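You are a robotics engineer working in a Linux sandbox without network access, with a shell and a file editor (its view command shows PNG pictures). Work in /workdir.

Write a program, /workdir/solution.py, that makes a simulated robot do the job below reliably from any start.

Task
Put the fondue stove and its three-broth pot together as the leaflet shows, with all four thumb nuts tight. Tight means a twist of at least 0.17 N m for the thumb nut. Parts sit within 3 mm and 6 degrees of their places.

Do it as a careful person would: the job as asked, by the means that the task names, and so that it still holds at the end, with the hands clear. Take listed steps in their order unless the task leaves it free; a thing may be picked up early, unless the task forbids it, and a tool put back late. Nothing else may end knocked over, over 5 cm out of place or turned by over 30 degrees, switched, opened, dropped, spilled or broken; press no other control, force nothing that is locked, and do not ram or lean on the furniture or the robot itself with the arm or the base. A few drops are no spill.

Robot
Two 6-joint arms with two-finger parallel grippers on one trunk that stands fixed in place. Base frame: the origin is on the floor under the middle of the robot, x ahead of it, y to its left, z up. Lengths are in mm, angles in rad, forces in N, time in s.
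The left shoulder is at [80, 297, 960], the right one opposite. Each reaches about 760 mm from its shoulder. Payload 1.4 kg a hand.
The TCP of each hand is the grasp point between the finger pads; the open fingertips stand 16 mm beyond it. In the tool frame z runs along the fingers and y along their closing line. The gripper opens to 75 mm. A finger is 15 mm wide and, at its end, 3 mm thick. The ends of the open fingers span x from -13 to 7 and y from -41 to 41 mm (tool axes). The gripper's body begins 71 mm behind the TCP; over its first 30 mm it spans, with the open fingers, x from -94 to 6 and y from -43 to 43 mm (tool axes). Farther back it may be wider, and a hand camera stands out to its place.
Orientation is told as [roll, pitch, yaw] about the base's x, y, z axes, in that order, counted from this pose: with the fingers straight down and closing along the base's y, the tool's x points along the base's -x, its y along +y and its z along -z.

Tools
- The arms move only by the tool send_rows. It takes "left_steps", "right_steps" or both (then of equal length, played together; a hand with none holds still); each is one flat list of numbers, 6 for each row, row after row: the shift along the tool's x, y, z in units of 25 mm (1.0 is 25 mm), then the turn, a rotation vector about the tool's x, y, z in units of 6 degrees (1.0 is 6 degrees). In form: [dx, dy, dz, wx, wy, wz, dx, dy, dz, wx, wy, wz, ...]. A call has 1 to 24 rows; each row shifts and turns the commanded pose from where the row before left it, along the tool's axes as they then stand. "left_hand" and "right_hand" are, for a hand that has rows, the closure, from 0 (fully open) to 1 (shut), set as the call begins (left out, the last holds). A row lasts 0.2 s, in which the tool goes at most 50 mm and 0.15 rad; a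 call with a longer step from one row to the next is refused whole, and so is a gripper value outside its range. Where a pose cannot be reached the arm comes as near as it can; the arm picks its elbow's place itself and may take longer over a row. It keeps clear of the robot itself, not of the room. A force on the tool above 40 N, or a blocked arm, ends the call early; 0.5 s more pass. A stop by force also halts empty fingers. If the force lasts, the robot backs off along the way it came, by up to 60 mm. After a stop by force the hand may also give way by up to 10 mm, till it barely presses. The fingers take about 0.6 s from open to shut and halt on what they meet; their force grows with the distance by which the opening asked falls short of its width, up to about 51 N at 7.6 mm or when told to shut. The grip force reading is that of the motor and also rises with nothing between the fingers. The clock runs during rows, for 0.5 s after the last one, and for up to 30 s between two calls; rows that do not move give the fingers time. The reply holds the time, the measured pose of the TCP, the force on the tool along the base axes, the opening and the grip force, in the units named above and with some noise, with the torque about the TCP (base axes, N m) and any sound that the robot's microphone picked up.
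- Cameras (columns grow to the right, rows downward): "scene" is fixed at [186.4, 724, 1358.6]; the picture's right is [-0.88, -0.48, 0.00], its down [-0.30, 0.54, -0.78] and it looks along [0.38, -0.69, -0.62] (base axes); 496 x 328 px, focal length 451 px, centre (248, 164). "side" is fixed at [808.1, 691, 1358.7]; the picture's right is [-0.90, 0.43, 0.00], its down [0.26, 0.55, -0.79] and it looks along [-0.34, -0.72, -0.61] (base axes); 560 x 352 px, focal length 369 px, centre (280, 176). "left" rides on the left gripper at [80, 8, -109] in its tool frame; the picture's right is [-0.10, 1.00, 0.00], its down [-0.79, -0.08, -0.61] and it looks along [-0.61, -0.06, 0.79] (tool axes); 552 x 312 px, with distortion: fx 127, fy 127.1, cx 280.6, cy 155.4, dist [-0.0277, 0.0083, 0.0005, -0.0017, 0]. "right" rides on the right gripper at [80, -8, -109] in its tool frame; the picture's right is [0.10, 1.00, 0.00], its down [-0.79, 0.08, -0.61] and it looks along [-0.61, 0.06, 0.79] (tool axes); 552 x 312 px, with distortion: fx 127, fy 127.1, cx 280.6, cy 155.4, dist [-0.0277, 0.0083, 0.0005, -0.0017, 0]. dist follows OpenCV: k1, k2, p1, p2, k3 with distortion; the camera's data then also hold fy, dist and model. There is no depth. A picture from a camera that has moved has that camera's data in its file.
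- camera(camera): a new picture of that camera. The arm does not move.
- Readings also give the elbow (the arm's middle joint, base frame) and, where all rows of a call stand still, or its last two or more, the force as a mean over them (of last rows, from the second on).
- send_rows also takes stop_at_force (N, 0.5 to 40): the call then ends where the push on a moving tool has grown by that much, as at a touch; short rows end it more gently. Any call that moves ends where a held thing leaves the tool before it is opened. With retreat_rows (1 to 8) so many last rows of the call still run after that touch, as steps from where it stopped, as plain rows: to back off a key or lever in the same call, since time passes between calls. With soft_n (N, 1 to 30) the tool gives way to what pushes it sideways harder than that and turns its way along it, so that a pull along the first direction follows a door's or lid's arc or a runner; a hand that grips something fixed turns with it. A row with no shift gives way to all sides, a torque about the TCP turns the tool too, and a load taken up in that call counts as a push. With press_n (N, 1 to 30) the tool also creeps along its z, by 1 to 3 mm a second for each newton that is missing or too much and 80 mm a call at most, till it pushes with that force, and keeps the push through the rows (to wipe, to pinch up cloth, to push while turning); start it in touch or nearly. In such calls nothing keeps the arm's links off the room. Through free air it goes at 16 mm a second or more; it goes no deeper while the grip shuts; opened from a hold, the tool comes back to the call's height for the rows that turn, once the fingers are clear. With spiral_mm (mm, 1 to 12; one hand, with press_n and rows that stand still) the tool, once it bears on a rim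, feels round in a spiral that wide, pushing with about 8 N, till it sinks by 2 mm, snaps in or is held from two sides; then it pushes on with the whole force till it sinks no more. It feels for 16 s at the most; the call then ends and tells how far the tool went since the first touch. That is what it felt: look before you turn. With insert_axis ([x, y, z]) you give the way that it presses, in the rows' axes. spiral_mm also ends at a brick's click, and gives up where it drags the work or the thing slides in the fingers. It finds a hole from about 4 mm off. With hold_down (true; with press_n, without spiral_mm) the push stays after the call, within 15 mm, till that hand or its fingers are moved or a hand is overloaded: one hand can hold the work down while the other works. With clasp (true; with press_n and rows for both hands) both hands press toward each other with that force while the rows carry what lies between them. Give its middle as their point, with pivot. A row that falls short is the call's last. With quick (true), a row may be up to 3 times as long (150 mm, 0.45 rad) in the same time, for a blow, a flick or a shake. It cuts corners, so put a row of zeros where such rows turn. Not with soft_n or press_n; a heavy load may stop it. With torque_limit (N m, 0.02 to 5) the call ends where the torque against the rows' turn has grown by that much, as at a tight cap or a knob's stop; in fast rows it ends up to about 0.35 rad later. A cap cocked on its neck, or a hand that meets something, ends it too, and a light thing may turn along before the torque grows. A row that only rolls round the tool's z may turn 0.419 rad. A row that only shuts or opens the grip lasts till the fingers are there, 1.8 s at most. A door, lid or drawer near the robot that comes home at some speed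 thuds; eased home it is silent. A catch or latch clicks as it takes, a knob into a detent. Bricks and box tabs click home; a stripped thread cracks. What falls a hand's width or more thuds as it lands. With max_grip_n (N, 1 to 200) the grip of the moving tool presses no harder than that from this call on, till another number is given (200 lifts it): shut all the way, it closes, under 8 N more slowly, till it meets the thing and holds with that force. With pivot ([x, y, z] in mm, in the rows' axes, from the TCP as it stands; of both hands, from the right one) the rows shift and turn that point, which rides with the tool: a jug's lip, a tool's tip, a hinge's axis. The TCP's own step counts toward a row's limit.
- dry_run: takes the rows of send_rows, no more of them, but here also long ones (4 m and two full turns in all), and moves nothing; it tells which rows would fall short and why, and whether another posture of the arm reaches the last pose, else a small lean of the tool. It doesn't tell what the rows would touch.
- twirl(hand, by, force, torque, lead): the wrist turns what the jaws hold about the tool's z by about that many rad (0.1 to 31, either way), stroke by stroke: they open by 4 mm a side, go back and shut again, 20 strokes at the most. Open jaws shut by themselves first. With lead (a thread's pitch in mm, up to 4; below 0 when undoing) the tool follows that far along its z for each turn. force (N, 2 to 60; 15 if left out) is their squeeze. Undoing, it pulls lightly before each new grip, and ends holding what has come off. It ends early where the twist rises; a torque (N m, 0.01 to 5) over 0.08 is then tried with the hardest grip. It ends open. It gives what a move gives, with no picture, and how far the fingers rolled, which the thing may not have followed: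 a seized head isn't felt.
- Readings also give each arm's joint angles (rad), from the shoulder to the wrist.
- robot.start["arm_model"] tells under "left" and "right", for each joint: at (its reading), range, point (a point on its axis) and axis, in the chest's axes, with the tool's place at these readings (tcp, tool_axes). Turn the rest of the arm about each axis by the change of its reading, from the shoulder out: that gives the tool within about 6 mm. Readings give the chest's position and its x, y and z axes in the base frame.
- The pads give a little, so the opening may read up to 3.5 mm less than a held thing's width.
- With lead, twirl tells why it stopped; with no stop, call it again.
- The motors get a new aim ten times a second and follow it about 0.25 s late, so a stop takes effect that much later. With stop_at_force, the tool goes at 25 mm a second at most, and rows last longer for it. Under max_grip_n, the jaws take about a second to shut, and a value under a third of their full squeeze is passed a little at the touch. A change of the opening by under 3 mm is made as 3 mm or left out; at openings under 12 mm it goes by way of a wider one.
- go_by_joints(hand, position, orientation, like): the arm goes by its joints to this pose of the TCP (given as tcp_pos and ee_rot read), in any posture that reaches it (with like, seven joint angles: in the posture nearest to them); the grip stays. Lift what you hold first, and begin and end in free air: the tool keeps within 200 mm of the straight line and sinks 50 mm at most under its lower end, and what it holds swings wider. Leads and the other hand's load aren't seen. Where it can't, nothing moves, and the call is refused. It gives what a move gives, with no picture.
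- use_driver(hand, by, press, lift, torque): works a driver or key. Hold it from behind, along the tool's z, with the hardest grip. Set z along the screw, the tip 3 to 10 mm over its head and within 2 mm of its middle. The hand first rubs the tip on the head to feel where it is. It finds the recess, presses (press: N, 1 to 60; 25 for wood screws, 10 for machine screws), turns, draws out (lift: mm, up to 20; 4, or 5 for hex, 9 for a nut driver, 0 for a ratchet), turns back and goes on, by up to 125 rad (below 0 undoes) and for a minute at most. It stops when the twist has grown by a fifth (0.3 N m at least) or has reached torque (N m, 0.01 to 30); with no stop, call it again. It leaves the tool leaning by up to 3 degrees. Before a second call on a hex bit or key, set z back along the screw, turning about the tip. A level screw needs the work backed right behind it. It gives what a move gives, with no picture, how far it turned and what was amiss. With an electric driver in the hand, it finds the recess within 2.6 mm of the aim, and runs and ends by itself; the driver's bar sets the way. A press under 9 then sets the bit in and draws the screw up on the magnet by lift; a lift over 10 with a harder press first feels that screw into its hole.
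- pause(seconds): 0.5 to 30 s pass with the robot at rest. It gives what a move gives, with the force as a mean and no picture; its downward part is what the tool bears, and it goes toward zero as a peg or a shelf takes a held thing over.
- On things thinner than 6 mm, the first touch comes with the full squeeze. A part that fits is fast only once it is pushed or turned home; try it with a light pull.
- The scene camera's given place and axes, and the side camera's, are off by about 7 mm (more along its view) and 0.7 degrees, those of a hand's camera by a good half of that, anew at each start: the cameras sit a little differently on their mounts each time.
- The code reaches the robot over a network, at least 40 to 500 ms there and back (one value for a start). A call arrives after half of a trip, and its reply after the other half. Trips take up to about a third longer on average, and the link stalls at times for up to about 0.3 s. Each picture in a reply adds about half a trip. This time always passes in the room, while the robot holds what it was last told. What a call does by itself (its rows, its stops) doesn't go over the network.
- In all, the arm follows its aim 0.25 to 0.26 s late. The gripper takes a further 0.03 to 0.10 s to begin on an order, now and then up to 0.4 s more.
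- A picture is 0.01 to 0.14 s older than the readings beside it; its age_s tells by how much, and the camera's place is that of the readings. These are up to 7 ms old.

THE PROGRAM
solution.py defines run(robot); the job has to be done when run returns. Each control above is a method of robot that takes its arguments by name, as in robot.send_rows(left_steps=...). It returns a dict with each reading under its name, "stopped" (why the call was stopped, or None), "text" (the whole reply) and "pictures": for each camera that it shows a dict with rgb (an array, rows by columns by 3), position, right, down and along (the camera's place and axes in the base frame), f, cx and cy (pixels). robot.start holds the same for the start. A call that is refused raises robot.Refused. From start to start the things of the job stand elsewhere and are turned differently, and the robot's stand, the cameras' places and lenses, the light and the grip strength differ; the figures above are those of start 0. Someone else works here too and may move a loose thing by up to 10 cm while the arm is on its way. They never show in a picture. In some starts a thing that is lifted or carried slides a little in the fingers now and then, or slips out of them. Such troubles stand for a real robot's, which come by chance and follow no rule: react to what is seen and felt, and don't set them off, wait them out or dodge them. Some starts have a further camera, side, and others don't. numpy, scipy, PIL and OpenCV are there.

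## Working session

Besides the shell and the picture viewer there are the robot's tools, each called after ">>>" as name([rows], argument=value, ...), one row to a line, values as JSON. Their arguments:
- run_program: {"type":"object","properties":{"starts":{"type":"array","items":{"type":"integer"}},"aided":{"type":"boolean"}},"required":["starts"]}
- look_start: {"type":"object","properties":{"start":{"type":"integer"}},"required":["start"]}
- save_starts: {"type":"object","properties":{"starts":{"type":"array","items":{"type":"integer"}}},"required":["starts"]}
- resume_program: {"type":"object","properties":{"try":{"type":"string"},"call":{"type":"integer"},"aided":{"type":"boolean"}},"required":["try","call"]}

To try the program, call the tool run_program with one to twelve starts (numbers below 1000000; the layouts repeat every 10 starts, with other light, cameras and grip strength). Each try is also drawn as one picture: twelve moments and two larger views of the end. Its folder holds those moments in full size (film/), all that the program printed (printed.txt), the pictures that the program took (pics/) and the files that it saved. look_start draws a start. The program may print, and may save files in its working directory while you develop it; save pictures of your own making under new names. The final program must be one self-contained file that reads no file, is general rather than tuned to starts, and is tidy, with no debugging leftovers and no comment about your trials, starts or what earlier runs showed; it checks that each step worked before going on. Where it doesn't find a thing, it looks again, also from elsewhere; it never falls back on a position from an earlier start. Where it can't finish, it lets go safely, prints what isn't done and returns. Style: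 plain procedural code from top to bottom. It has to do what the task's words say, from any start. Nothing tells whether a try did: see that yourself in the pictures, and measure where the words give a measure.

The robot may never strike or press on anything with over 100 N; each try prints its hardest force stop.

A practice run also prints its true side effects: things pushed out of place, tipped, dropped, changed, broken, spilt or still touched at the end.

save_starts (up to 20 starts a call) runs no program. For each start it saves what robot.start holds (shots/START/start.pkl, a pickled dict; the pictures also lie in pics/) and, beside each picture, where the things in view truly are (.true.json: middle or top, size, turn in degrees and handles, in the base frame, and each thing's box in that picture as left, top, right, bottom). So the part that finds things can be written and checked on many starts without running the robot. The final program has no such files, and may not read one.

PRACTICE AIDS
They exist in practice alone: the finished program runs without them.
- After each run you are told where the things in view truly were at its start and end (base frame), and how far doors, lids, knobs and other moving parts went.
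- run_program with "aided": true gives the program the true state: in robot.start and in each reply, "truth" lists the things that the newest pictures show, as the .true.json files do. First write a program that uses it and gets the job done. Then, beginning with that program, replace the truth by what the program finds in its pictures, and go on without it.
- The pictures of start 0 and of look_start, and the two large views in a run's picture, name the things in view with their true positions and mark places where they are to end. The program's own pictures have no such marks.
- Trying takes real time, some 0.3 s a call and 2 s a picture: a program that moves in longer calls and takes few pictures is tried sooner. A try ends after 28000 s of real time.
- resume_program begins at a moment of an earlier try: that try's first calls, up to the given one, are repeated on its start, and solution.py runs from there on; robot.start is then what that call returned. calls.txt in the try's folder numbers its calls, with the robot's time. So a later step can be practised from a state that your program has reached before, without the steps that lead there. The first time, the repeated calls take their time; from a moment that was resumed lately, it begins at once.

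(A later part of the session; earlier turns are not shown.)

```bash
cd /workdir; cat src/c_see.py; awk '$1>=1440 && $1<=1560' runs/030_start112/notes.txt | cut -c1-200; cat rp.py
```

```text
# ---------------------------------------------------------------- pictures


def make_view(picture):
    """A picture with its camera's data, and its colours as brightness and two hues."""
    rgb = np.asarray(picture["rgb"], np.float32)
    pose = frame(picture["position"], squared([picture["right"], picture["down"], picture["along"]]))
    soft = cv2.GaussianBlur(rgb, (0, 0), 2)
    plain = (soft.max(2) < 1.35 * soft.min(2)) & (soft.mean(2) > np.median(soft.mean(2))) & (soft.max(2) < 245)
    cast = np.median(soft[plain] / soft[plain].mean(1, keepdims=True), 0) if plain.sum() > 500 else np.ones(3)
    rgb = (rgb / cast).astype(np.float32)
    return {"pose": pose, "told": pose.copy(), "rgb": rgb, "tones": cv2.GaussianBlur(tones(rgb), (0, 0), 0.6),
            "focal": np.array([picture["f"], picture.get("fy", picture["f"])]),
            "centre": np.array([picture["cx"], picture["cy"]]) - 0.5,
            "dist": np.array(picture.get("dist", np.zeros(5)), float),
            "size": np.array(rgb.shape[1::-1]), "blinds": []}


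def tones(rgb):
    red, green, blue = np.moveaxis(np.asarray(rgb, np.float32), -1, 0)
    return np.stack([(red + green + blue) / 3, 1.2 * (red - green), 0.6 * (red + green) - 1.2 * blue], -1)


TONES = tones(COLOURS)


def distort(view, flat):
    k1, k2, p1, p2, k3 = view["dist"]
    x, y = flat[..., 0], flat[..., 1]
    r2 = np.minimum(x * x + y * y, 8.0)
    gain = 1 + r2 * (k1 + r2 * (k2 + r2 * k3))
    return np.stack([x * gain + 2 * p1 * x * y + p2 * (r2 + 2 * x * x),
                     y * gain + p1 * (r2 + 2 * y * y) + 2 * p2 * x * y], -1)


def project(view, points, pose=None):
    """The pixels of points; what lies behind the camera lands far outside the picture."""
    local = apply(inv(view["pose"] if pose is None else pose), points)
    pixels = distort(view, local[..., :2] / np.maximum(local[..., 2:], 1.0)) * view["focal"] + view["centre"]
    return np.where(local[..., 2:] > 5, pixels, -1e4)


def rays(view, pixels):
    seen = (np.asarray(pixels, float) - view["centre"]) / view["focal"]
    flat = seen.copy()
    for _ in range(12):
        flat += 0.6 * (seen - distort(view, flat))
    return unit(np.concatenate([flat, np.ones_like(flat[..., :1])], -1)) @ view["pose"][:3, :3].T


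def within(view, pixels, margin=2.0):
    return np.all((pixels >= margin) & (pixels <= view["size"] - 1 - margin), -1)


def sample(image, pixels):
    shape = pixels.shape[:-1]
    spots = [pixels[..., 1].ravel(), pixels[..., 0].ravel()]
    if image.ndim == 2:
        return ndimage.map_coordinates(image, spots, order=1, mode="nearest").reshape(shape)
    return np.stack([sample(image[..., k], pixels) for k in range(image.shape[2])], -1)


# ---------------------------------------------------------------- what a camera should see


def hit_lathe(solid, origin, directions):
    o = origin - solid["at"]
    r0, z0 = solid["profile"][:-1].T
    r1, z1 = solid["profile"][1:].T
    dx, dy, dz = directions.T[:, :, None]
    level = np.abs(z1 - z0) < 1e-6
    slope = (r1 - r0) / np.where(level, 1.0, z1 - z0)
    radius = r0 + slope * (o[2] - z0)
    a = dx * dx + dy * dy - (slope * dz) ** 2
    b = o[0] * dx + o[1] * dy - radius * slope * dz
    root = np.sqrt(b * b - a * (o[0] ** 2 + o[1] ** 2 - radius ** 2))
    best = np.full(a.shape, np.inf)
    for t in ((-b - root) / a, (-b + root) / a):
        z = o[2] + t * dz
        best = np.where(~level & (t > 1) & (t < best) & ((z - z0) * (z - z1) <= 0), t, best)
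    t = (z0 - o[2]) / dz
    r = np.hypot(o[0] + t * dx, o[1] + t * dy)
    best = np.where(level & (t > 1) & ((r - r0) * (r - r1) <= 0), t, best)
    return best.min(1), solid["looks"][best.argmin(1)]


def hit_block(solid, origin, directions):
    normals, offsets = solid["planes"][:, :3], solid["planes"][:, 3]
    closing = directions @ normals.T
    t = -(normals @ origin + offsets) / closing
    enter = np.where(closing < 0, t, -np.inf).max(1)
    leave = np.where(closing >= 0, t, np.inf).min(1)
    return np.where((enter < leave) & (enter > 1), enter, np.inf), np.full(len(t), solid["looks"][0])


def trace(things, origin, directions):
    """For each ray: how far it goes, the look of what it meets, and which thing that is (-1 for none)."""
    with np.errstate(all="ignore"):
        depth = np.where(directions[:, 2] < -1e-3, (TABLE - 0.3 - origin[2]) / directions[:, 2], np.inf)
        look = np.where(depth < 900, LOOK["table"], LOOK["unknown"])
        owner = np.full(len(directions), -1)
        for k, thing in enumerate(things):
            o, d = apply(inv(thing["pose"]), origin), directions @ thing["pose"][:3, :3]
            for solid in thing["shape"]:
                towards = solid["middle"] - o
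                near = np.flatnonzero(towards @ towards - np.maximum(d @ towards, 0) ** 2 < solid["reach"] ** 2)
                if len(near):
                    t, looks = (hit_lathe if "profile" in solid else hit_block)(solid, o, d[near])
                    first = t < depth[near]
                    near = near[first]
                    depth[near], look[near], owner[near] = t[first], looks[first], k
    return depth, look, owner


def outline(shape, eye, spacing):
    """Points, with their tangents, on all lines of a shape that may show as edges to an eye in its frame."""
    points, tangents = [], []

    def add_line(a, b):
        count = int(np.clip(round(norm(b - a) / spacing), 1, 40))
        points.append(a + np.outer((np.arange(count) + 0.5) / count, b - a))
        tangents.append(np.tile(unit(b - a), (count, 1)))

    for solid in shape:
        if "profile" not in solid:
            for a, b in solid["edges"]:
                add_line(a, b)
            continue
        o = eye - solid["at"]
        for radius, z in solid["circles"]:
            count = int(np.clip(2 * np.pi * radius / spacing, 10, 100))
            angles = np.arange(count) * 2 * np.pi / count
            points.append(solid["at"] + radius * heading(angles) + UP * z)
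            tangents.append(heading(angles + np.pi / 2))
        for (r0, z0), (r1, z1) in zip(solid["profile"][:-1], solid["profile"][1:]):
            if z1 - z0 > 1.5:
                cosine = (r0 + (r1 - r0) / (z1 - z0) * (o[2] - z0)) / max(np.hypot(o[0], o[1]), 1e-6)
                for side in (-1, 1) if abs(cosine) < 1 else ():
                    out = heading(np.arctan2(o[1], o[0]) + side * np.arccos(cosine))
                    add_line(solid["at"] + r0 * out + UP * z0, solid["at"] + r1 * out + UP * z1)
    return np.concatenate(points), np.concatenate(tangents)


def expected_edges(view, things, wanted, pixel_step=2.5):
    """The edges of the wanted things that the view should show, with the change of colour across each."""
    eye, axis = view["pose"][:3, 3], view["pose"][:3, 2]
    local, world, ahead, index = [], [], [], []
    for k in wanted:
        pose = things[k]["pose"]
        spacing = pixel_step * max((pose[:3, 3] - eye) @ axis, 70) / view["focal"][0]
        points, tangents = outline(things[k]["shape"], apply(inv(pose), eye), spacing)
        local.append(points)
        world.append(apply(pose, points))
        ahead.append(tangents @ pose[:3, :3].T)
        index.append(np.full(len(points), k))
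    local, world, ahead, index = map(np.concatenate, (local, world, ahead, index))
    pixels = project(view, world)
    keep = within(view, pixels, 4)
    local, world, ahead, index, pixels = (a[keep] for a in (local, world, ahead, index, pixels))
    along = unit(project(view, world + 0.01 * ahead) - pixels)
    across = unit(np.cross(world - eye, ahead))
    normals = np.stack([-along[:, 1], along[:, 0]], 1)
    scale = np.sum((project(view, world + 0.01 * across) - pixels) * normals, 1) / 0.01
    scale = np.where(np.abs(scale) < 1e-3, 1e-3, scale)
    offsets = np.array([-1.8, -0.01, 0.01, 1.8]) / scale[:, None]
    directions = unit((world - eye)[:, None] + offsets[..., None] * across[:, None])
    depth, look, owner = (a.reshape(-1, 4) for a in
                          trace(list(things) + view["blinds"], eye, directions.reshape(-1, 3)))
    behind = depth[:, 1:3] - norm(world - eye)[:, None]
    visible = (behind.min(1) > -3) & np.any((behind < 3) & (owner[:, 1:3] == index[:, None]), 1)
    visible &= (look[:, 1] != look[:, 2]) & np.all(look != LOOK["blind"], 1)
    change = TONES[look[:, 2]] - TONES[look[:, 1]]
    vague = VAGUE[look[:, 1]] | VAGUE[look[:, 2]]
    visible &= vague | (norm(change) > 15)
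    clear = (look[:, 0] == look[:, 1]) & (look[:, 2] == look[:, 3])
    edges = {"local": local, "world": world, "thing": index, "pixel": pixels, "normal": normals,
             "change": unit(change), "vague": vague, "looks": look[:, 1:3], "slope": across * scale[:, None],
             "outward": (owner[:, 1] == index) * 1.0 - (owner[:, 2] == index),
             "worth": np.where(clear, 1.0, 0.4) * np.where(vague, 0.5, 1.0)}
    return {key: value[visible] for key, value in edges.items()}


def contrast(change, expected, vague):
    """How strongly a change of colour speaks for an edge; it counts most where it goes the expected way."""
    return np.where(vague, 0.7 * norm(change), np.maximum(np.sum(change * expected, -1), 0.55 * norm(change)))


def edge_strength(view, edges, pixels, step=0.75):
    """How well the picture shows each expected edge at the given pixels (edges by trials by 2)."""
    normals = edges["normal"][:, None]
    low, high = sample(view["tones"], pixels - step * normals), sample(view["tones"], pixels + step * normals)
    change = (high - low) / (25 + (high[..., :1] + low[..., :1]).mean(1, keepdims=True) / 2)
    return contrast(change, edges["change"][:, None], edges["vague"][:, None])


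def match_edges(view, edges, reach):
    """Looks across each expected edge for the real one; gives how many pixels off it is and how much that counts."""
    shifts = np.arange(-reach - 0.5, reach + 0.75, 0.5)
    normals = edges["normal"][:, None]
    along = normals[..., ::-1] * [1, -1]
    line = edges["pixel"][:, None] + shifts[:, None] * normals
    strength = sum(edge_strength(view, edges, line + k * along) for k in (-0.8, 0.8)) / 2
    left, middle, right = strength[:, :-2], strength[:, 1:-1], strength[:, 2:]
    peaks = np.where((middle >= left) & (middle > right), np.clip(middle, 0, None), 0)
    best = np.argmax(np.sqrt(peaks) * np.exp(-0.5 * (shifts[1:-1] / reach) ** 2 * 2), 1)
    rows = np.arange(len(best))
    a, b, c = left[rows, best], middle[rows, best], right[rows, best]
    shift = shifts[1:-1][best] + 0.25 * (a - c) / np.minimum(a - 2 * b + c, -1e-6)
    return np.clip(shift, -reach, reach), np.clip((peaks[rows, best] - 0.025) / 0.15, 0, 1) * edges["worth"]

1443 STOP stopped in row 5 (right hand): the torque grew by the amount asked; the commanded pose is now the measured one
1443   stroke 5 23.5 52.5 0.02 [-1.8, 0.2, 0.3]
1445   seen 6.0 nut 0.97/36 [-67. -67.1 108.9] base 0.99/118 [605.1 15.2 10.8]
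1449 STOP stopped in row 3 (right hand): the torque grew by the amount asked; the commanded pose is now the measured one
1449   stroke 1 23.5 52.3 -0.02 [-5.3, -0.1, -2.9]
1453   seen 6.0 nut 0.98/37 [-67. -67.1 109.1] base 0.98/104 [604.3 14.6 10.8]
1453  tight 6.04 nut 0.98/37 [-67. -67.1 109.1]
1453 fit pot [604.8 14.9 840.] right cost 7.4 tilt 55 
1455   regain pot 0.74 0.62
1455  hover pot 0.62/202 [-1.3 -0.6 -1.5]
1457   regain pot 0.75 0.65
1457  hover pot 0.63/202 [-0.1 -0. 0.]
1459  at [1.8 -0.3 0.6 0. 0.1 0.]
1460  width 7.0 52.4
1461   regain pot 0.27 0.58
1461  shut pot 0.58/132 [0. 1.8 -2.1 3.4 -0.3 1.9]
1463  lifted pot 0.59/133 [1.2 2. -0.6 4.7 -4.1 0.3] 6.5 [-0.7, -0.5, -6.6]
1465  over pot 0.50/132 base 0.95/8 [-4.7 -9.3 16.2 -1.3 0.7 0.7]
1469   above pot 0.54/127 [0.6 0.5 9.5 0.2 -0. -0.1]
1477   sunk pot 0.54/127 [1.2 0.5 -0.5 -0.7 0.5 -0.4]
1478  probe pot 0.54/130 [1.2 0.8 0.5 -0.4 0.2 -0.9]
1479 STOP stopped in row 2 (right hand): it sank and bears again, or is held from two sides; the commanded pose is now the measured one
1479   felt pot 0.54/130 [-1.8 -2.4 -6.2 -1.3 -0. -3.4]
1480  spiral pot 0.55/114 [0.9 -1.5 -5.5 -0.5 -1.1 -3.2] base 0.98/12 [607.7 12.7 10.7]
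1485   centred pot True [1.3 -1.1 1.5] [-0.3 -0.7 1.6] [-0.4 -0.7 1.7] [-0.1 0.2 3.6]
1488  left pot 0.74/174 [0.8 0.3 0.7 0. -0.2 -5.5] base 0.00/0 [606.7 13.2 10.8]
1490  left pot 0.72/159 [0.5 -0.6 0.7 0.1 -0.4 -2.] base 1.00/14 [605.8 16.7 11.]
1492   gauge pot 0.74/159 [ 0.7 -0.2]
1494   gauge pot 0.73/174 [ 0.7 -0.2]
1497   gauge pot 0.67/169 [ 0.7 -0.2]
1499   gauge pot 0.75/146 [ 0.8 -0.1]
1499 fit divider [605.5 15.7 852.] right cost 1.6 tilt 70 
1502   regain divider 0.78 0.66
1502  hover divider 0.66/88 [0.7 -0.9 2.7]
1504   regain divider 0.56 0.46
1504  hover divider 0.44/120 [0.3 -1.2 -0.4]
1505  at [1.1 1.2 -0. -0.1 0. 0.3]
1506  width 17.0 51.8
1507   regain divider 0.68 0.59
1507  shut divider 0.56/98 [-1.3 0.5 -0.3 1.5 0.6 0.5]
1509  lifted divider 0.57/98 [-1.4 0.6 -0.3 2.2 1.1 0.8] 17.0 [-0.5, -0.1, -3.0]
1512  over divider 0.70/98 base 0.00/0 [-3.4 -0.1 90.6 -0.9 0.7 2.1]
1514   above divider 0.68/97 [-0.2 -0.9 10. -0.2 0.1 0.4]
1529   sunk divider 0.68/97 [2. -0.2 -17. -1.2 1.5 0.1]
1530  probe divider 0.71/90 [1.3 0.2 -17.2 -1. 1.8 0.5]
1532   lower divider 0.79/56 [0.9 -0.4 -31.3 0. -0.2 0.3] [4.1, 2.7, -2.0]
1534   lower divider 0.00/0 [1.7 -0.8 -72.9 0.1 -0.2 0.2] [0.5, -0.6, -0.1]
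1541   centred divider True [1.7 -1.2 1.5] [2. -1.4 2.5] [0.7 0.5 2.2] [0.4 0.9 2.1] [0.7 0.2 2.] [0.5 0.3 1.3] [0.4 0.3 1.3]
1544  left divider 0.93/56 [0.1 0.4 -0.2 0.2 -0.5 1.2] base 0.00/0 [606.8 15.3 6.5]
1544 fit guard [607.5 15.3 923.] right cost 3.2 tilt 55 
1546   regain guard 0.72 0.59
1546  hover guard 0.60/101 [2.1 -4.2 -0.]
1548   regain guard 0.62 0.62
1548  hover guard 0.50/74 [0.6 -0.4 -0.]
1549  at [-0.9 0.9 -0. -0.4 -0.1 0.2]
1550  width 3.0 52.0
1551   regain guard 0.31 0.50
1551  shut guard 0.50/71 [1.1 -1.3 -1.8 -2.6 -2. -0.1]
1553  lifted guard 0.41/76 [1.2 -1.3 -2.2 -2.7 -2.1 0.] 3.0 [0.5, 0.5, -2.4]
1555  over guard 0.44/66 base 1.00/10 [-4.4 -1.1 21.9 0.9 1.8 -1.9]
1558   above guard 0.62/67 [-0.4 0.6 6.8 -0.3 0.7 -0.3]
# exec(open('rp.py').read()); replay(run, upto) : replays a run's own program from its last checkpoint till call upto (exclusive)
import pickle,glob,os,re,sys,time
def _loadlog(run):
    L=pickle.load(open(f'runs/{run}/log.pkl','rb'))
    F={c:sorted(glob.glob(f'runs/{run}/pics/*_{c}.png'),key=lambda f:int(os.path.basename(f).split('_')[0])) for c in('left','right','scene','side')}
    for name,k,r in L:
        for c,p in r.get('pictures',{}).items(): p['file']=F[c].pop(0)
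    return L
class _R:
    Refused=RuntimeError
    def __init__(s,L,n,upto,each): s.L,s.n,s.upto,s.each=L,n,upto,each;s.start=L[0][2]
    def __getattr__(s,name):
        def f(**k):
            s.n+=1
            if s.each: s.each(s.n,name,k)
            if s.n>=s.upto or s.L[s.n][0]!=name: raise SystemExit(s.n)
            r=s.L[s.n][2]
            for p in r.get('pictures',{}).values(): p['rgb']=cv2.imread(p['file'])[...,::-1]
            return r
        return f
def replay(run,upto,each=None,patch='',frm=None):
    global R
    exec(open(f'runs/{run}/solution.py').read().split('# ---- development wrapper')[0]+'\nimport traceback as _tb\ndef err(P): return np.r_[P[:3, 3], rotvec(P) / DEG]\ndef note(*a): pass\n'+patch,globals())
    np.set_printoptions(precision=1,suppress=True,linewidth=170)
    L=_loadlog(run);n=max(k for k in (int(re.search(r'state_(\d+)',f)[1]) for f in glob.glob(f'runs/{run}/state_*.pkl')) if k<(frm or upto))
    w,a,c,p=pickle.load(open(f'runs/{run}/state_{n}.pkl','rb'));R=_R(L,n,upto,each);WORLD.clear();WORLD.update(w,robot=R,reply=L[n][2]);ARMS.update(a);CAMERAS.update(c);PARTS[:]=p
    try: assemble()
    except SystemExit as e:
        if e.code!=upto: print('replay diverged at',e.code)
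```

```bash
cd /workdir; cat src/f_find.py; cat src/h_survey.py
```

```text
# ---------------------------------------------------------------- finding parts

STANDING = upright(0, 0, TABLE)
LYING = {kind: frame((-half, 0, TABLE + radius), rot((0, 90 * DEG, 0)))
         for kind, half, radius in (("tin", 19, 25), ("leg", 40, 11), ("nut", 6.5, 12.5))}
LEANS = np.vstack([np.zeros(3)] + [lean * DEG * heading(np.linspace(0, 2 * np.pi, count, endpoint=False))
                                   for lean, count in ((5, 6), (10, 12), (16, 16), (23, 20), (31, 20))])


def shades(colours, table):
    """Log brightness against the table's, and two hues that do not depend on the light."""
    return np.concatenate([np.log((colours[..., :1] + 8) / (table + 8)), colours[..., 1:] / (colours[..., :1] + 12)], -1)


def prepare(view):
    """Works out how like each look each pixel is, and how far the view is free of the known things."""
    if "likeness" not in view:
        seen = shades(view["tones"], np.percentile(view["tones"][..., 0], 75))
        off = np.sum(((seen[:, :, None] - shades(TONES, 160)) / SPREADS) ** 2, -1)
        view["likeness"] = (1 / (1 + off ** 2 / 4)).astype(np.float32)
    pixels = np.stack(np.meshgrid(*(np.arange(0, size + 3, 4) for size in view["size"])), -1)
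    depth, _, owner = trace(scene_for(view) + view["blinds"], view["pose"][:3, 3], rays(view, pixels.reshape(-1, 2)))
    view["free"] = np.where(owner < 0, 1e4, depth).reshape(pixels.shape[:2])


def rate(view, shape, pose, shifts):
    """How well a view shows the shape at the pose under each of the shifts, and how much the view counts there."""
    eye = view["pose"][:3, 3]
    scores, counts = np.zeros(len(shifts)), np.zeros(len(shifts))
    places = apply(pose, shape[0]["middle"]) + shifts
    tiles = np.where(within(view, project(view, places), 4), np.round(unit(places - eye) * 4) @ [1, 10, 100], np.nan)
    for tile in np.unique(tiles[np.isfinite(tiles)]):
        own = np.flatnonzero(tiles == tile)
        middle = shifts[own[np.argmin(norm(shifts[own] - shifts[own].mean(0)))]]
        edges = expected_edges({**view, "blinds": []}, [{"shape": shape, "pose": shifted(pose, middle)}], [0])
        total = edges["worth"].sum()
        if total < 2:
            continue
        picks = np.searchsorted(np.cumsum(edges["worth"]), (np.arange(28) + 0.5) / 28 * total)
        edges = {key: value[picks] for key, value in edges.items()}
        points = edges["world"] + (shifts[own] - middle)[:, None]
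        pixels = project(view, points)
        sides = [np.clip(np.round(pixels + k * edges["normal"]).astype(int), 0, view["size"] - 1) for k in (-1.6, 1.6)]
        low, high = (view["tones"][side[..., 1], side[..., 0]] for side in sides)
        strength = contrast((high - low) / (25 + (high[..., :1] + low[..., :1]) / 2), edges["change"], edges["vague"])
        like = [view["likeness"][side[..., 1], side[..., 0], look] for side, look in zip(sides, edges["looks"].T)]
        like = np.where(edges["outward"] > 0, like[0], np.where(edges["outward"] < 0, like[1], np.minimum(*like))) \
            * (0.5 + 0.5 * np.minimum(*like))
        cells = (sides[0] + 2) // 4
        open_ = within(view, pixels) & (view["free"][cells[..., 1], cells[..., 0]] > norm(points - eye) - 5)
        shown = np.clip((strength - 0.03) / 0.17, 0, 1) * (0.25 + 0.75 * like)
        scores[own] = (shown * open_).sum(1) / np.maximum(open_.sum(1), 1)
        counts[own] = open_.mean(1) ** 2 * min(1.0, total / 15) * (300 / max(norm(places[own[0]] - eye), 200))
    return scores, counts


def vote(views, shape, pose, shifts):
    scores, counts = np.array([rate(view, shape, pose, shifts) for view in views]).swapaxes(0, 1)
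    return (scores * counts).sum(0) / (counts.sum(0) + 0.12 * len(views) ** 0.7)


def lattice(low, high, step):
    """Level shifts on a grid."""
    x, y = np.meshgrid(np.arange(low[0], high[0] + 0.01, step), np.arange(low[1], high[1] + 0.01, step))
    return np.stack([x.ravel(), y.ravel(), np.zeros(x.size)], 1)


def yaws_of(period, step):
    return np.arange(-period / 2, period / 2, step) * DEG if period else [0]


def apart_from(part, places):
    """How far places lie, seen from above, outside the foot of a part; that of the base is square."""
    offsets, foot = (places - middle_of(part)) * [1, 1, 0], KINDS[part["kind"]]["foot"]
    return norm(np.maximum(np.abs(offsets @ pose_of(part)[:3, :3]) - foot, 0)) if part["kind"] == "base" else norm(offsets) - foot


def seek(part, views, low, high, rest, period, rivals=PARTS):
    """Yields again and again the best score and pose that its rivals leave for a part in the attitude rest."""
    foot, body = KINDS[part["kind"]]["foot"], part["shape"][:1]
    plain = "profile" in body[0] and lean_of(rest) < 0.1
    shifts = lattice(low, high, 4)
    scores = np.max([vote(views, body, upright(0, 0, 0, yaw) @ rest, shifts) for yaw in yaws_of(0 if plain else period, 12)], 0)
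    while True:
        for other in rivals:
            if other["found"] and (other["kind"] == part["kind"] or abs(pose_of(other)[2, 3] - rest[2, 3]) < 14):
                scores[apart_from(other, shifts) < foot - 6] = 0
        best, left = (0.0, rest), scores.copy()
        for _ in range(5):
            peak, rough = shifts[left.argmax()], left.max()
            if rough <= 0.7 * best[0]:
                break
            left[norm(shifts - peak) < 20] = 0
            near = peak + lattice((-4, -4), (4, 4), 4 / 3)
            rough = vote(views, body, rest, near).max() if plain else rough
            for yaw in yaws_of(period, 5):
                pose = upright(0, 0, 0, yaw) @ rest
                fine = (vote(views, part["shape"], pose, near) + rough) / 2
                if fine.max() > best[0]:
                    best = fine.max(), shifted(pose, near[fine.argmax()])
        yield best


def perches(part, low, high, attitude):
    """Where a part would come to rest on the others: its poses for various leans, each with the shifts that go with it."""
    ground = lattice(low - 110, high + 110, 2) + UP * TABLE
    eye = np.r_[(low + high) / 2, 3e4]
    relief = (eye[2] - trace(scene_for({"fingers": []}), eye, unit(ground - eye))[0]).reshape(len(np.unique(ground[:, 1])), -1)
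    shifts = lattice(low, high, 4)
    rows, columns = (len(np.unique(shifts[:, k])) for k in (1, 0))
    poses = frame(axes=rot(LEANS) @ attitude[:3, :3]) @ frame(-part["shape"][0]["middle"])
    heights = np.zeros((len(poses), rows, columns))
    for pose, height in zip(poses, heights):
        for x, y, z in apply(pose, SKINS[part["kind"]]):
            np.maximum(height, relief[round(55 + y / 2)::2, round(55 + x / 2)::2][:rows, :columns] - z, out=height)
    heights = heights.reshape(len(poses), -1)
    rests = (heights < heights.min(0) + 0.7) & (heights > heights[0].min() + 2)
    return [(pose, shifts[own] + np.outer(height[own], UP)) for pose, height, own in zip(poses, heights, rests) if own.any()]


def polished(views, shape, pose):
    """The best score and pose within a few mm and degrees of a pose."""
    dice, best = np.random.default_rng(0), (0, pose)
    for scale in np.geomspace(1, 0.3, 20):
        middle = frame(apply(best[1], shape[0]["middle"]))
        pose = nudged(middle, dice.normal(size=6) * doubts(0, 0, 3, 3) * scale * (best[0] > 0)) @ inv(middle) @ best[1]
        shifts = dice.normal(size=(150, 3)) * 2 * scale
        scores = vote(views, shape, pose, shifts)
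        best = max(best, (scores.max(), shifted(pose, shifts[scores.argmax()])), key=score_of)
    return best


def seek_perched(part, views, low, high, rest, period):
    """Yields the best score and pose for a part that has come to rest on others, level or aslant."""
    plain = rest is STANDING and part["kind"] != "divider"
    shape, finds = part["shape"][:1] if plain else part["shape"], []
    twins = cKDTree([np.zeros(3)] + [middle_of(other) for other in named(part["kind"]) if other["found"]])
    for yaw in yaws_of(0 if plain else period, 15):
        for pose, shifts in perches(part, low, high, upright(0, 0, 0, yaw) @ rest):
            scores = vote(views, shape, pose, shifts) * (twins.query(shifts)[0] > 32)
            finds.append((scores.max(), shifted(pose, shifts[scores.argmax()])))
    finds = [polished(views, shape, pose) for _, pose in sorted(finds, key=score_of)[-5:]]
    finds = [found for found in finds if twins.query(apply(found[1], shape[0]["middle"]))[0] > 32]
    score, pose = max(finds, key=score_of, default=(0, rest))
    turned = [pose @ upright(0, 0, 0, yaw) for yaw in yaws_of(period * plain, 4)]
    yield score, max(turned, key=lambda pose: vote(views, part["shape"], pose, np.zeros((1, 3))))


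def score_of(found):
    return found[0]


def named(*kinds):
    return [part for kind in kinds for part in PARTS if part["kind"] == kind]


def align(view):
    """Turns a camera's believed pose by some degrees, until the known parts fall on their images."""
    parts = [thing for thing in scene_for(view) if thing["kind"] != "finger"]
    edges = expected_edges(view, parts + view["fingers"], range(len(parts)), 5)
    edges = {key: value[edges["worth"] == 1] for key, value in edges.items()}
    steps = np.arange(-9, 10) * DEG
    turns = np.array([(0, 0, 0, x, y, z) for x in steps for y in steps for z in steps])
    poses = nudged(view["pose"], turns[norm(turns) < 9.5 * DEG])
    pixels = np.stack([project(view, edges["world"], pose) for pose in poses], 1)
    best = poses[np.clip(edge_strength(view, edges, pixels, 2.0), 0, 0.4).sum(0).argmax()]
    believe(view["camera"], best, doubts(8, 8, 1.5, 1.5), parts[0])
    move_view(view, pose_of(view["camera"]))


def seekers_for(part, views, patch, fallen):
    """The searches for a part, each with how far it is trusted and what would carry the part.

    One that has fallen may lie on its side, in its seat or on others."""
    kind, period = part["kind"], KINDS[part["kind"]]["period"]
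    seekers = [(seek(part, views, *patch, STANDING, period), 1, None)]
    if fallen and kind in LYING:
        seekers.append((seek(part, views, *patch, LYING[kind], 360 if kind == "tin" else 180), 0.85, None))
    if fallen and kind == due_seat()["kind"]:
        x, y, z = place_of(due_seat())[:3, 3]
        seekers.append((seek(part, views, (x - 4, y - 4), (x + 4, y + 4), upright(0, 0, z), period, named(kind)), 1, PARTS[0]))
    if fallen and patch is not ROOM and kind != "base":
        seekers.append((seek_perched(part, views, *patch, STANDING, period), 0.85, PARTS[0]))
    if fallen and patch is not ROOM and kind == "leg":
        seekers.append((seek_perched(part, views, *patch, LYING[kind], 180), 0.72, PARTS[0]))
    return seekers


def find(parts, views, least="likely", doubt=3, patch=ROOM, fallen=False):
    """Seeks parts on a patch of the table in all the views together.

    The best find of a close look, if it isn't sure, is kept as a hunch for when the part shows nowhere else."""
    riders = [other for other in PARTS if other["found"] and any(other["carrier"] is part for part in parts)]
    for part in parts + riders:
        part["found"] = False
    for view in views if parts else ():
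        prepare(view)
    seekers = {part["kind"]: seekers_for(part, views, patch, fallen) for part in parts}
    for part in parts:
        finds = [(trust * score, pose, carrier) for seeker, trust, carrier in seekers[part["kind"]] for score, pose in [next(seeker)]]
        score, pose, carrier = max(finds + (part.pop("hunch", []) if least == "likely" else []), key=score_of)
        part["score"] = score
        if fallen: note("   finds", part["kind"], *[f"{s:.2f} {apply(P, part['shape'][0]['middle']).round()} {lean_of(P) / DEG:.0f};" for s, P, _ in finds])
        if score > KINDS[part["kind"]]["likely" if riders else least]:
            reset(part, pose, doubts(doubt, 3, 3, 4) if carrier else doubts(doubt, 0.02, 0.01, 4))
            hand_over(part, carrier)
            part.update(seat=None, hunch=[])
        elif patch is not ROOM:
            part["hunch"] = [(1.3 * score, pose, carrier)]
    for rider in riders:
        rider["found"] = True


def recall(views):
    """Gives earlier views the camera poses that fit all that is known now."""
    for view in views:
        arm = view["camera"]["carrier"]
        move_view(view, forward(arm, view["angles"] + arm["errors"])[0] @ view["camera"]["offset"])
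    return views

# ---------------------------------------------------------------- looking about

# Where the left and the right hand look from: x, y, z, course and tilt in degrees.
STATIONS = [((390, 220, 1000, -15, 25), (390, -260, 1000, 15, 25)),
            ((430, 330, 930, 5, 22), (430, -100, 930, 10, 22)),
            ((560, 240, 930, -5, 32), (560, -290, 930, -10, 32)),
            ((430, 80, 930, -15, 22), (380, -320, 930, -20, 18)),
            ((290, 270, 940, 0, 5), (290, -130, 940, 10, 5))]
PLAINEST_FIRST = [("base", "pot", "ring"), ("tin", "cover", "cup", "leg"), ("dish", "guard", "snuffer", "nut", "divider")]
WIDE = (7, 6, 5, 4, 3, 2, 2)


def look(name, reaches=(5, 4, 3, 2, 2)):
    view = take_view(name)
    digest(view, reaches)
    for part in known_parts():
        if part["shown"] > 12 and norm(middle_of(part) - view["pose"][:3, 3]) > 130:
            part["missed"] = (part["missed"] + (part["support"] < 0.15)) * (part["support"] < 0.4)
    return view


def missing(*kinds):
    return [part for part in named(*(kinds or KINDS)) if not part["found"]]


def survey():
    """Finds all the parts, and learns meanwhile how the arms' readings err."""
    for kind, facts in KINDS.items():
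        for _ in range(facts["count"]):
            part = {"kind": kind, "shape": SHAPES[kind], "carrier": None, "offset": np.eye(4), "found": False, "seat": None}
            PARTS.append(enlist(part, np.zeros(6)))
    views = []
    for places in STATIONS:
        glide({name: [station(*place)] for name, place in zip(SIDES, places)})
        for name in SIDES:
            view = take_view(name)
            if not views:
                find(named("ring", "tin", "cover", "leg", "base"), [view], "sure", 60)
            elif len(views) == 1:
                align(view)
            digest(view, WIDE)
            views.append(view)
        if len(views) == 2:
            find(missing("base", "pot", "cup"), recall(views), "sure", 8)
    for kinds in PLAINEST_FIRST:
        find(named(*kinds), recall(views))
    points = np.concatenate([apply(pose_of(part), SKINS[part["kind"]]) for part in known_parts()])
    WORLD.update(patch=(points.min(0), points.max(0)), hull=ConvexHull(points[:, :2]).equations)
    note("survey", " ".join(f"{p['kind'][:3]}{p['score'] * 100:.0f}" for p in PARTS))


def absent(part):
    """Whether the last picture should have shown a part and didn't."""
    return part["shown"] > 4 and part["support"] < 0.3


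def shows(part, view):
    """Whether a view shows a part where it is believed to be, and in its own colours."""
    prepare(view)
    return not absent(part) and rate(view, part["shape"], pose_of(part), np.zeros((1, 3)))[0][0] > 0.3


def memo():
    return WORLD["cov"].copy(), [dict(item) for item in WORLD["items"]]


def fits_better(part, view, earlier, least):
    """Whether a part shows at least so well in a view at the pose just given to it; if not, all is set back as it was earlier."""
    digest(view, (3, 2, 2))
    note("  regain", part["kind"], f"{least:.2f} {part['support']:.2f}")
    if part["support"] >= least:
        return True
    WORLD["cov"] = earlier[0]
    for item, before in zip(WORLD["items"], earlier[1]):
        item.update(before)
    move_view(view, pose_of(view["camera"]))
    return False


def regain(part, view, doubt, pivot=None, fair=0.7):
    """Where a part fits a view less than fairly, tries whether it has moved by more than its edges can be followed."""
    if not part["found"] or part["shown"] < 4 or part["support"] > fair:
        return
    earlier, dice = memo(), np.random.default_rng(0)
    pivot = frame(middle_of(part)) if pivot is None else pivot
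    for scale in (1, 0.5, 0.25):
        things = scene_for(view)
        edges = expected_edges(view, things, [k for k, thing in enumerate(things) if thing is part], 4)
        moves = nudged(pivot, dice.normal(size=(1500, 6)) * doubt * scale) @ inv(pivot)
        points = edges["world"][:, None, None] @ np.swapaxes(moves[:, :3, :3], 1, 2)
        strength = edge_strength(view, edges, project(view, points[:, :, 0] + moves[:, :3, 3]), 1 + scale)
        best = moves[(edges["worth"] @ np.clip(strength, 0, 0.25)).argmax()]
        part["offset"] = inv(pose_of(part["carrier"])) @ best @ pose_of(part)
    unsettle(part, doubt / 2, pivot)
    fits_better(part, view, earlier, part["support"] + 0.12)


def turns_out_otherwise(nut, view):
    """From afar, a nut on its rim looks much like one that lies flat. Tells whether a close view shows the other of the two."""
    if on_stove(nut) or nut["support"] > 0.85:
        return False
    earlier, place, rest = memo(), middle_of(nut)[:2], (STANDING, 0) if lying(nut) else (LYING["nut"], 180)
    nut["found"] = False
    prepare(view)
    reset(nut, next(seek(nut, [view], place - 16, place + 16, *rest))[1], doubts(3, 0.02, 0.01, 6))
    return fits_better(nut, view, earlier, max(0.75, nut["support"] + 0.08))


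def shows_other_end(tin, view):
    """A fallen tin has one outline from both ends, but its paste is paler than its rim. Turns it round if it was mistaken."""
    pose, brightness = pose_of(tin), np.log(view["tones"][..., 0] + 8)
    top = (view["pose"][:3, 3] - middle_of(tin)) @ pose[:3, 2] > 0
    circles = [project(view, apply(pose, radius * heading(COURSES) + 38 * top * UP)) for radius in (17, 23)]
    face, rim = (ndimage.map_coordinates(brightness, pixels.T[::-1], order=1, mode="nearest") for pixels in circles)
    mistaken = top != (np.median(face - rim + 0.6 * (face - np.percentile(brightness, 75))) > -0.32)
    if mistaken:
        reset(tin, pose @ frame(38 * UP, rot((np.pi, 0, 0))), doubts(2, 0.1, 0.1, 3))
    return mistaken


def find_near(part, views):
    """Seeks a part on the table round the place where it was."""
    place = middle_of(part)[:2]
    find([part], views, "sure", patch=(place - 140, place + 140), fallen=True)
    note("  find near", part["kind"], f"{part['score']:.2f}", middle_of(part)[:2] - place, f"lean {lean_of(pose_of(part)) / DEG:.0f}")
    if part["found"]:
        digest(views[-1])
        part["found"] = not (part["carrier"] and absent(part))


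def go_aside(arm, place, side):
    """Takes a hand to where its camera sees a place from above and from one side."""
    away = (place - arm["points"][0]) * [1, 1, 0]
    course = bearing(away) + side * 25 * DEG
    tallest = max(apply(pose_of(part), SKINS[part["kind"]])[:, 2].max() for part in known_parts())
    spot = arm["points"][0] + unit(away) * np.clip(norm(away), 380, 630) - 70 * heading(course)
    poses = frame(np.r_[spot[:2], tallest + 55], aimed(course, TILTS))
    travel(arm, best_of(poses, strain(arm, poses) + 3 * TILTS), 75)


def look_for(part, arm, *views):
    """Seeks a part round the place where it was, in the given views and in two more."""
    place, views, part["found"] = middle_of(part), list(views), False
    for side in (1, -1):
        go_aside(arm, place, side)
        views.append(look(arm["name"], WIDE))
    find_near(part, views)


def review():
    """Follows up the loose parts that have failed to show in several pictures."""
    for part in known_parts(PARTS[0]):
        if not part["carrier"] and part["missed"] > 2:
            note("  review", part["kind"], middle_of(part))
            look_for(part, min(ARMS.values(), key=lambda arm: norm(middle_of(part) - arm["points"][0])))


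def search():
    """Looks all over the table for the parts whose places aren't known."""
    views = []
    for places in STATIONS:
        for name, place in zip(SIDES, places):
            if missing():
                travel(ARMS[name], station(*place), 75)
                views.append(look(name, WIDE))
        if missing():
            parts = missing()
            find(parts, recall(views), "likely" if places is STATIONS[-1] else "sure", fallen=True)
            note("  search", [(part["kind"], round(part["score"], 2), middle_of(part).round().tolist()) for part in parts])
```

```bash
cd /workdir; export OMP_NUM_THREADS=1 OPENBLAS_NUM_THREADS=1; python show.py 030_start112 1.5 2 1457 1461 1463 1488 1492 1494 1497 1499; cat show.py
```

```text
# show.py run scale cols n[:l,t,r,b] ...   overlays of the believed scene on the pictures of calls n (crop in the turned picture); n- = no overlay
exec(open('dev.py').read())
run,s,cols=sys.argv[1],float(sys.argv[2]),int(sys.argv[3]);run=os.path.basename(glob.glob(f'runs/{run}*')[0])
L=loadlog(run);S=pickle.load(open(f'runs/{run}/seen.pkl','rb'));ims=[];crop=None
def logged(n):
    v=make_view(next(iter(L[n][2]['pictures'].values())));v['pose']=S[n]['pose']
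    return v,[dict(kind=k,pose=P,shape=SHAPES[k] if k!='finger' else FINGERS[1 if y>0 else -1]) for k,P,_,_,y in S[n]['things']]
for a in sys.argv[4:]:
    a,_,c=a.partition(':');n=max(k for k in S if k<=int(a.rstrip('-')));crop=[int(int(x)*s) for x in c.split(',')] if c else crop
    v,T=logged(n);im=draw(v,None if a[-1]=='-' else T,s)
    if crop: im=im[crop[1]:crop[3],crop[0]:crop[2]].copy()
    cv2.putText(im,str(n),(3,14),0,.5,(0,255,255));ims.append(im)
grid(ims,cols)
```

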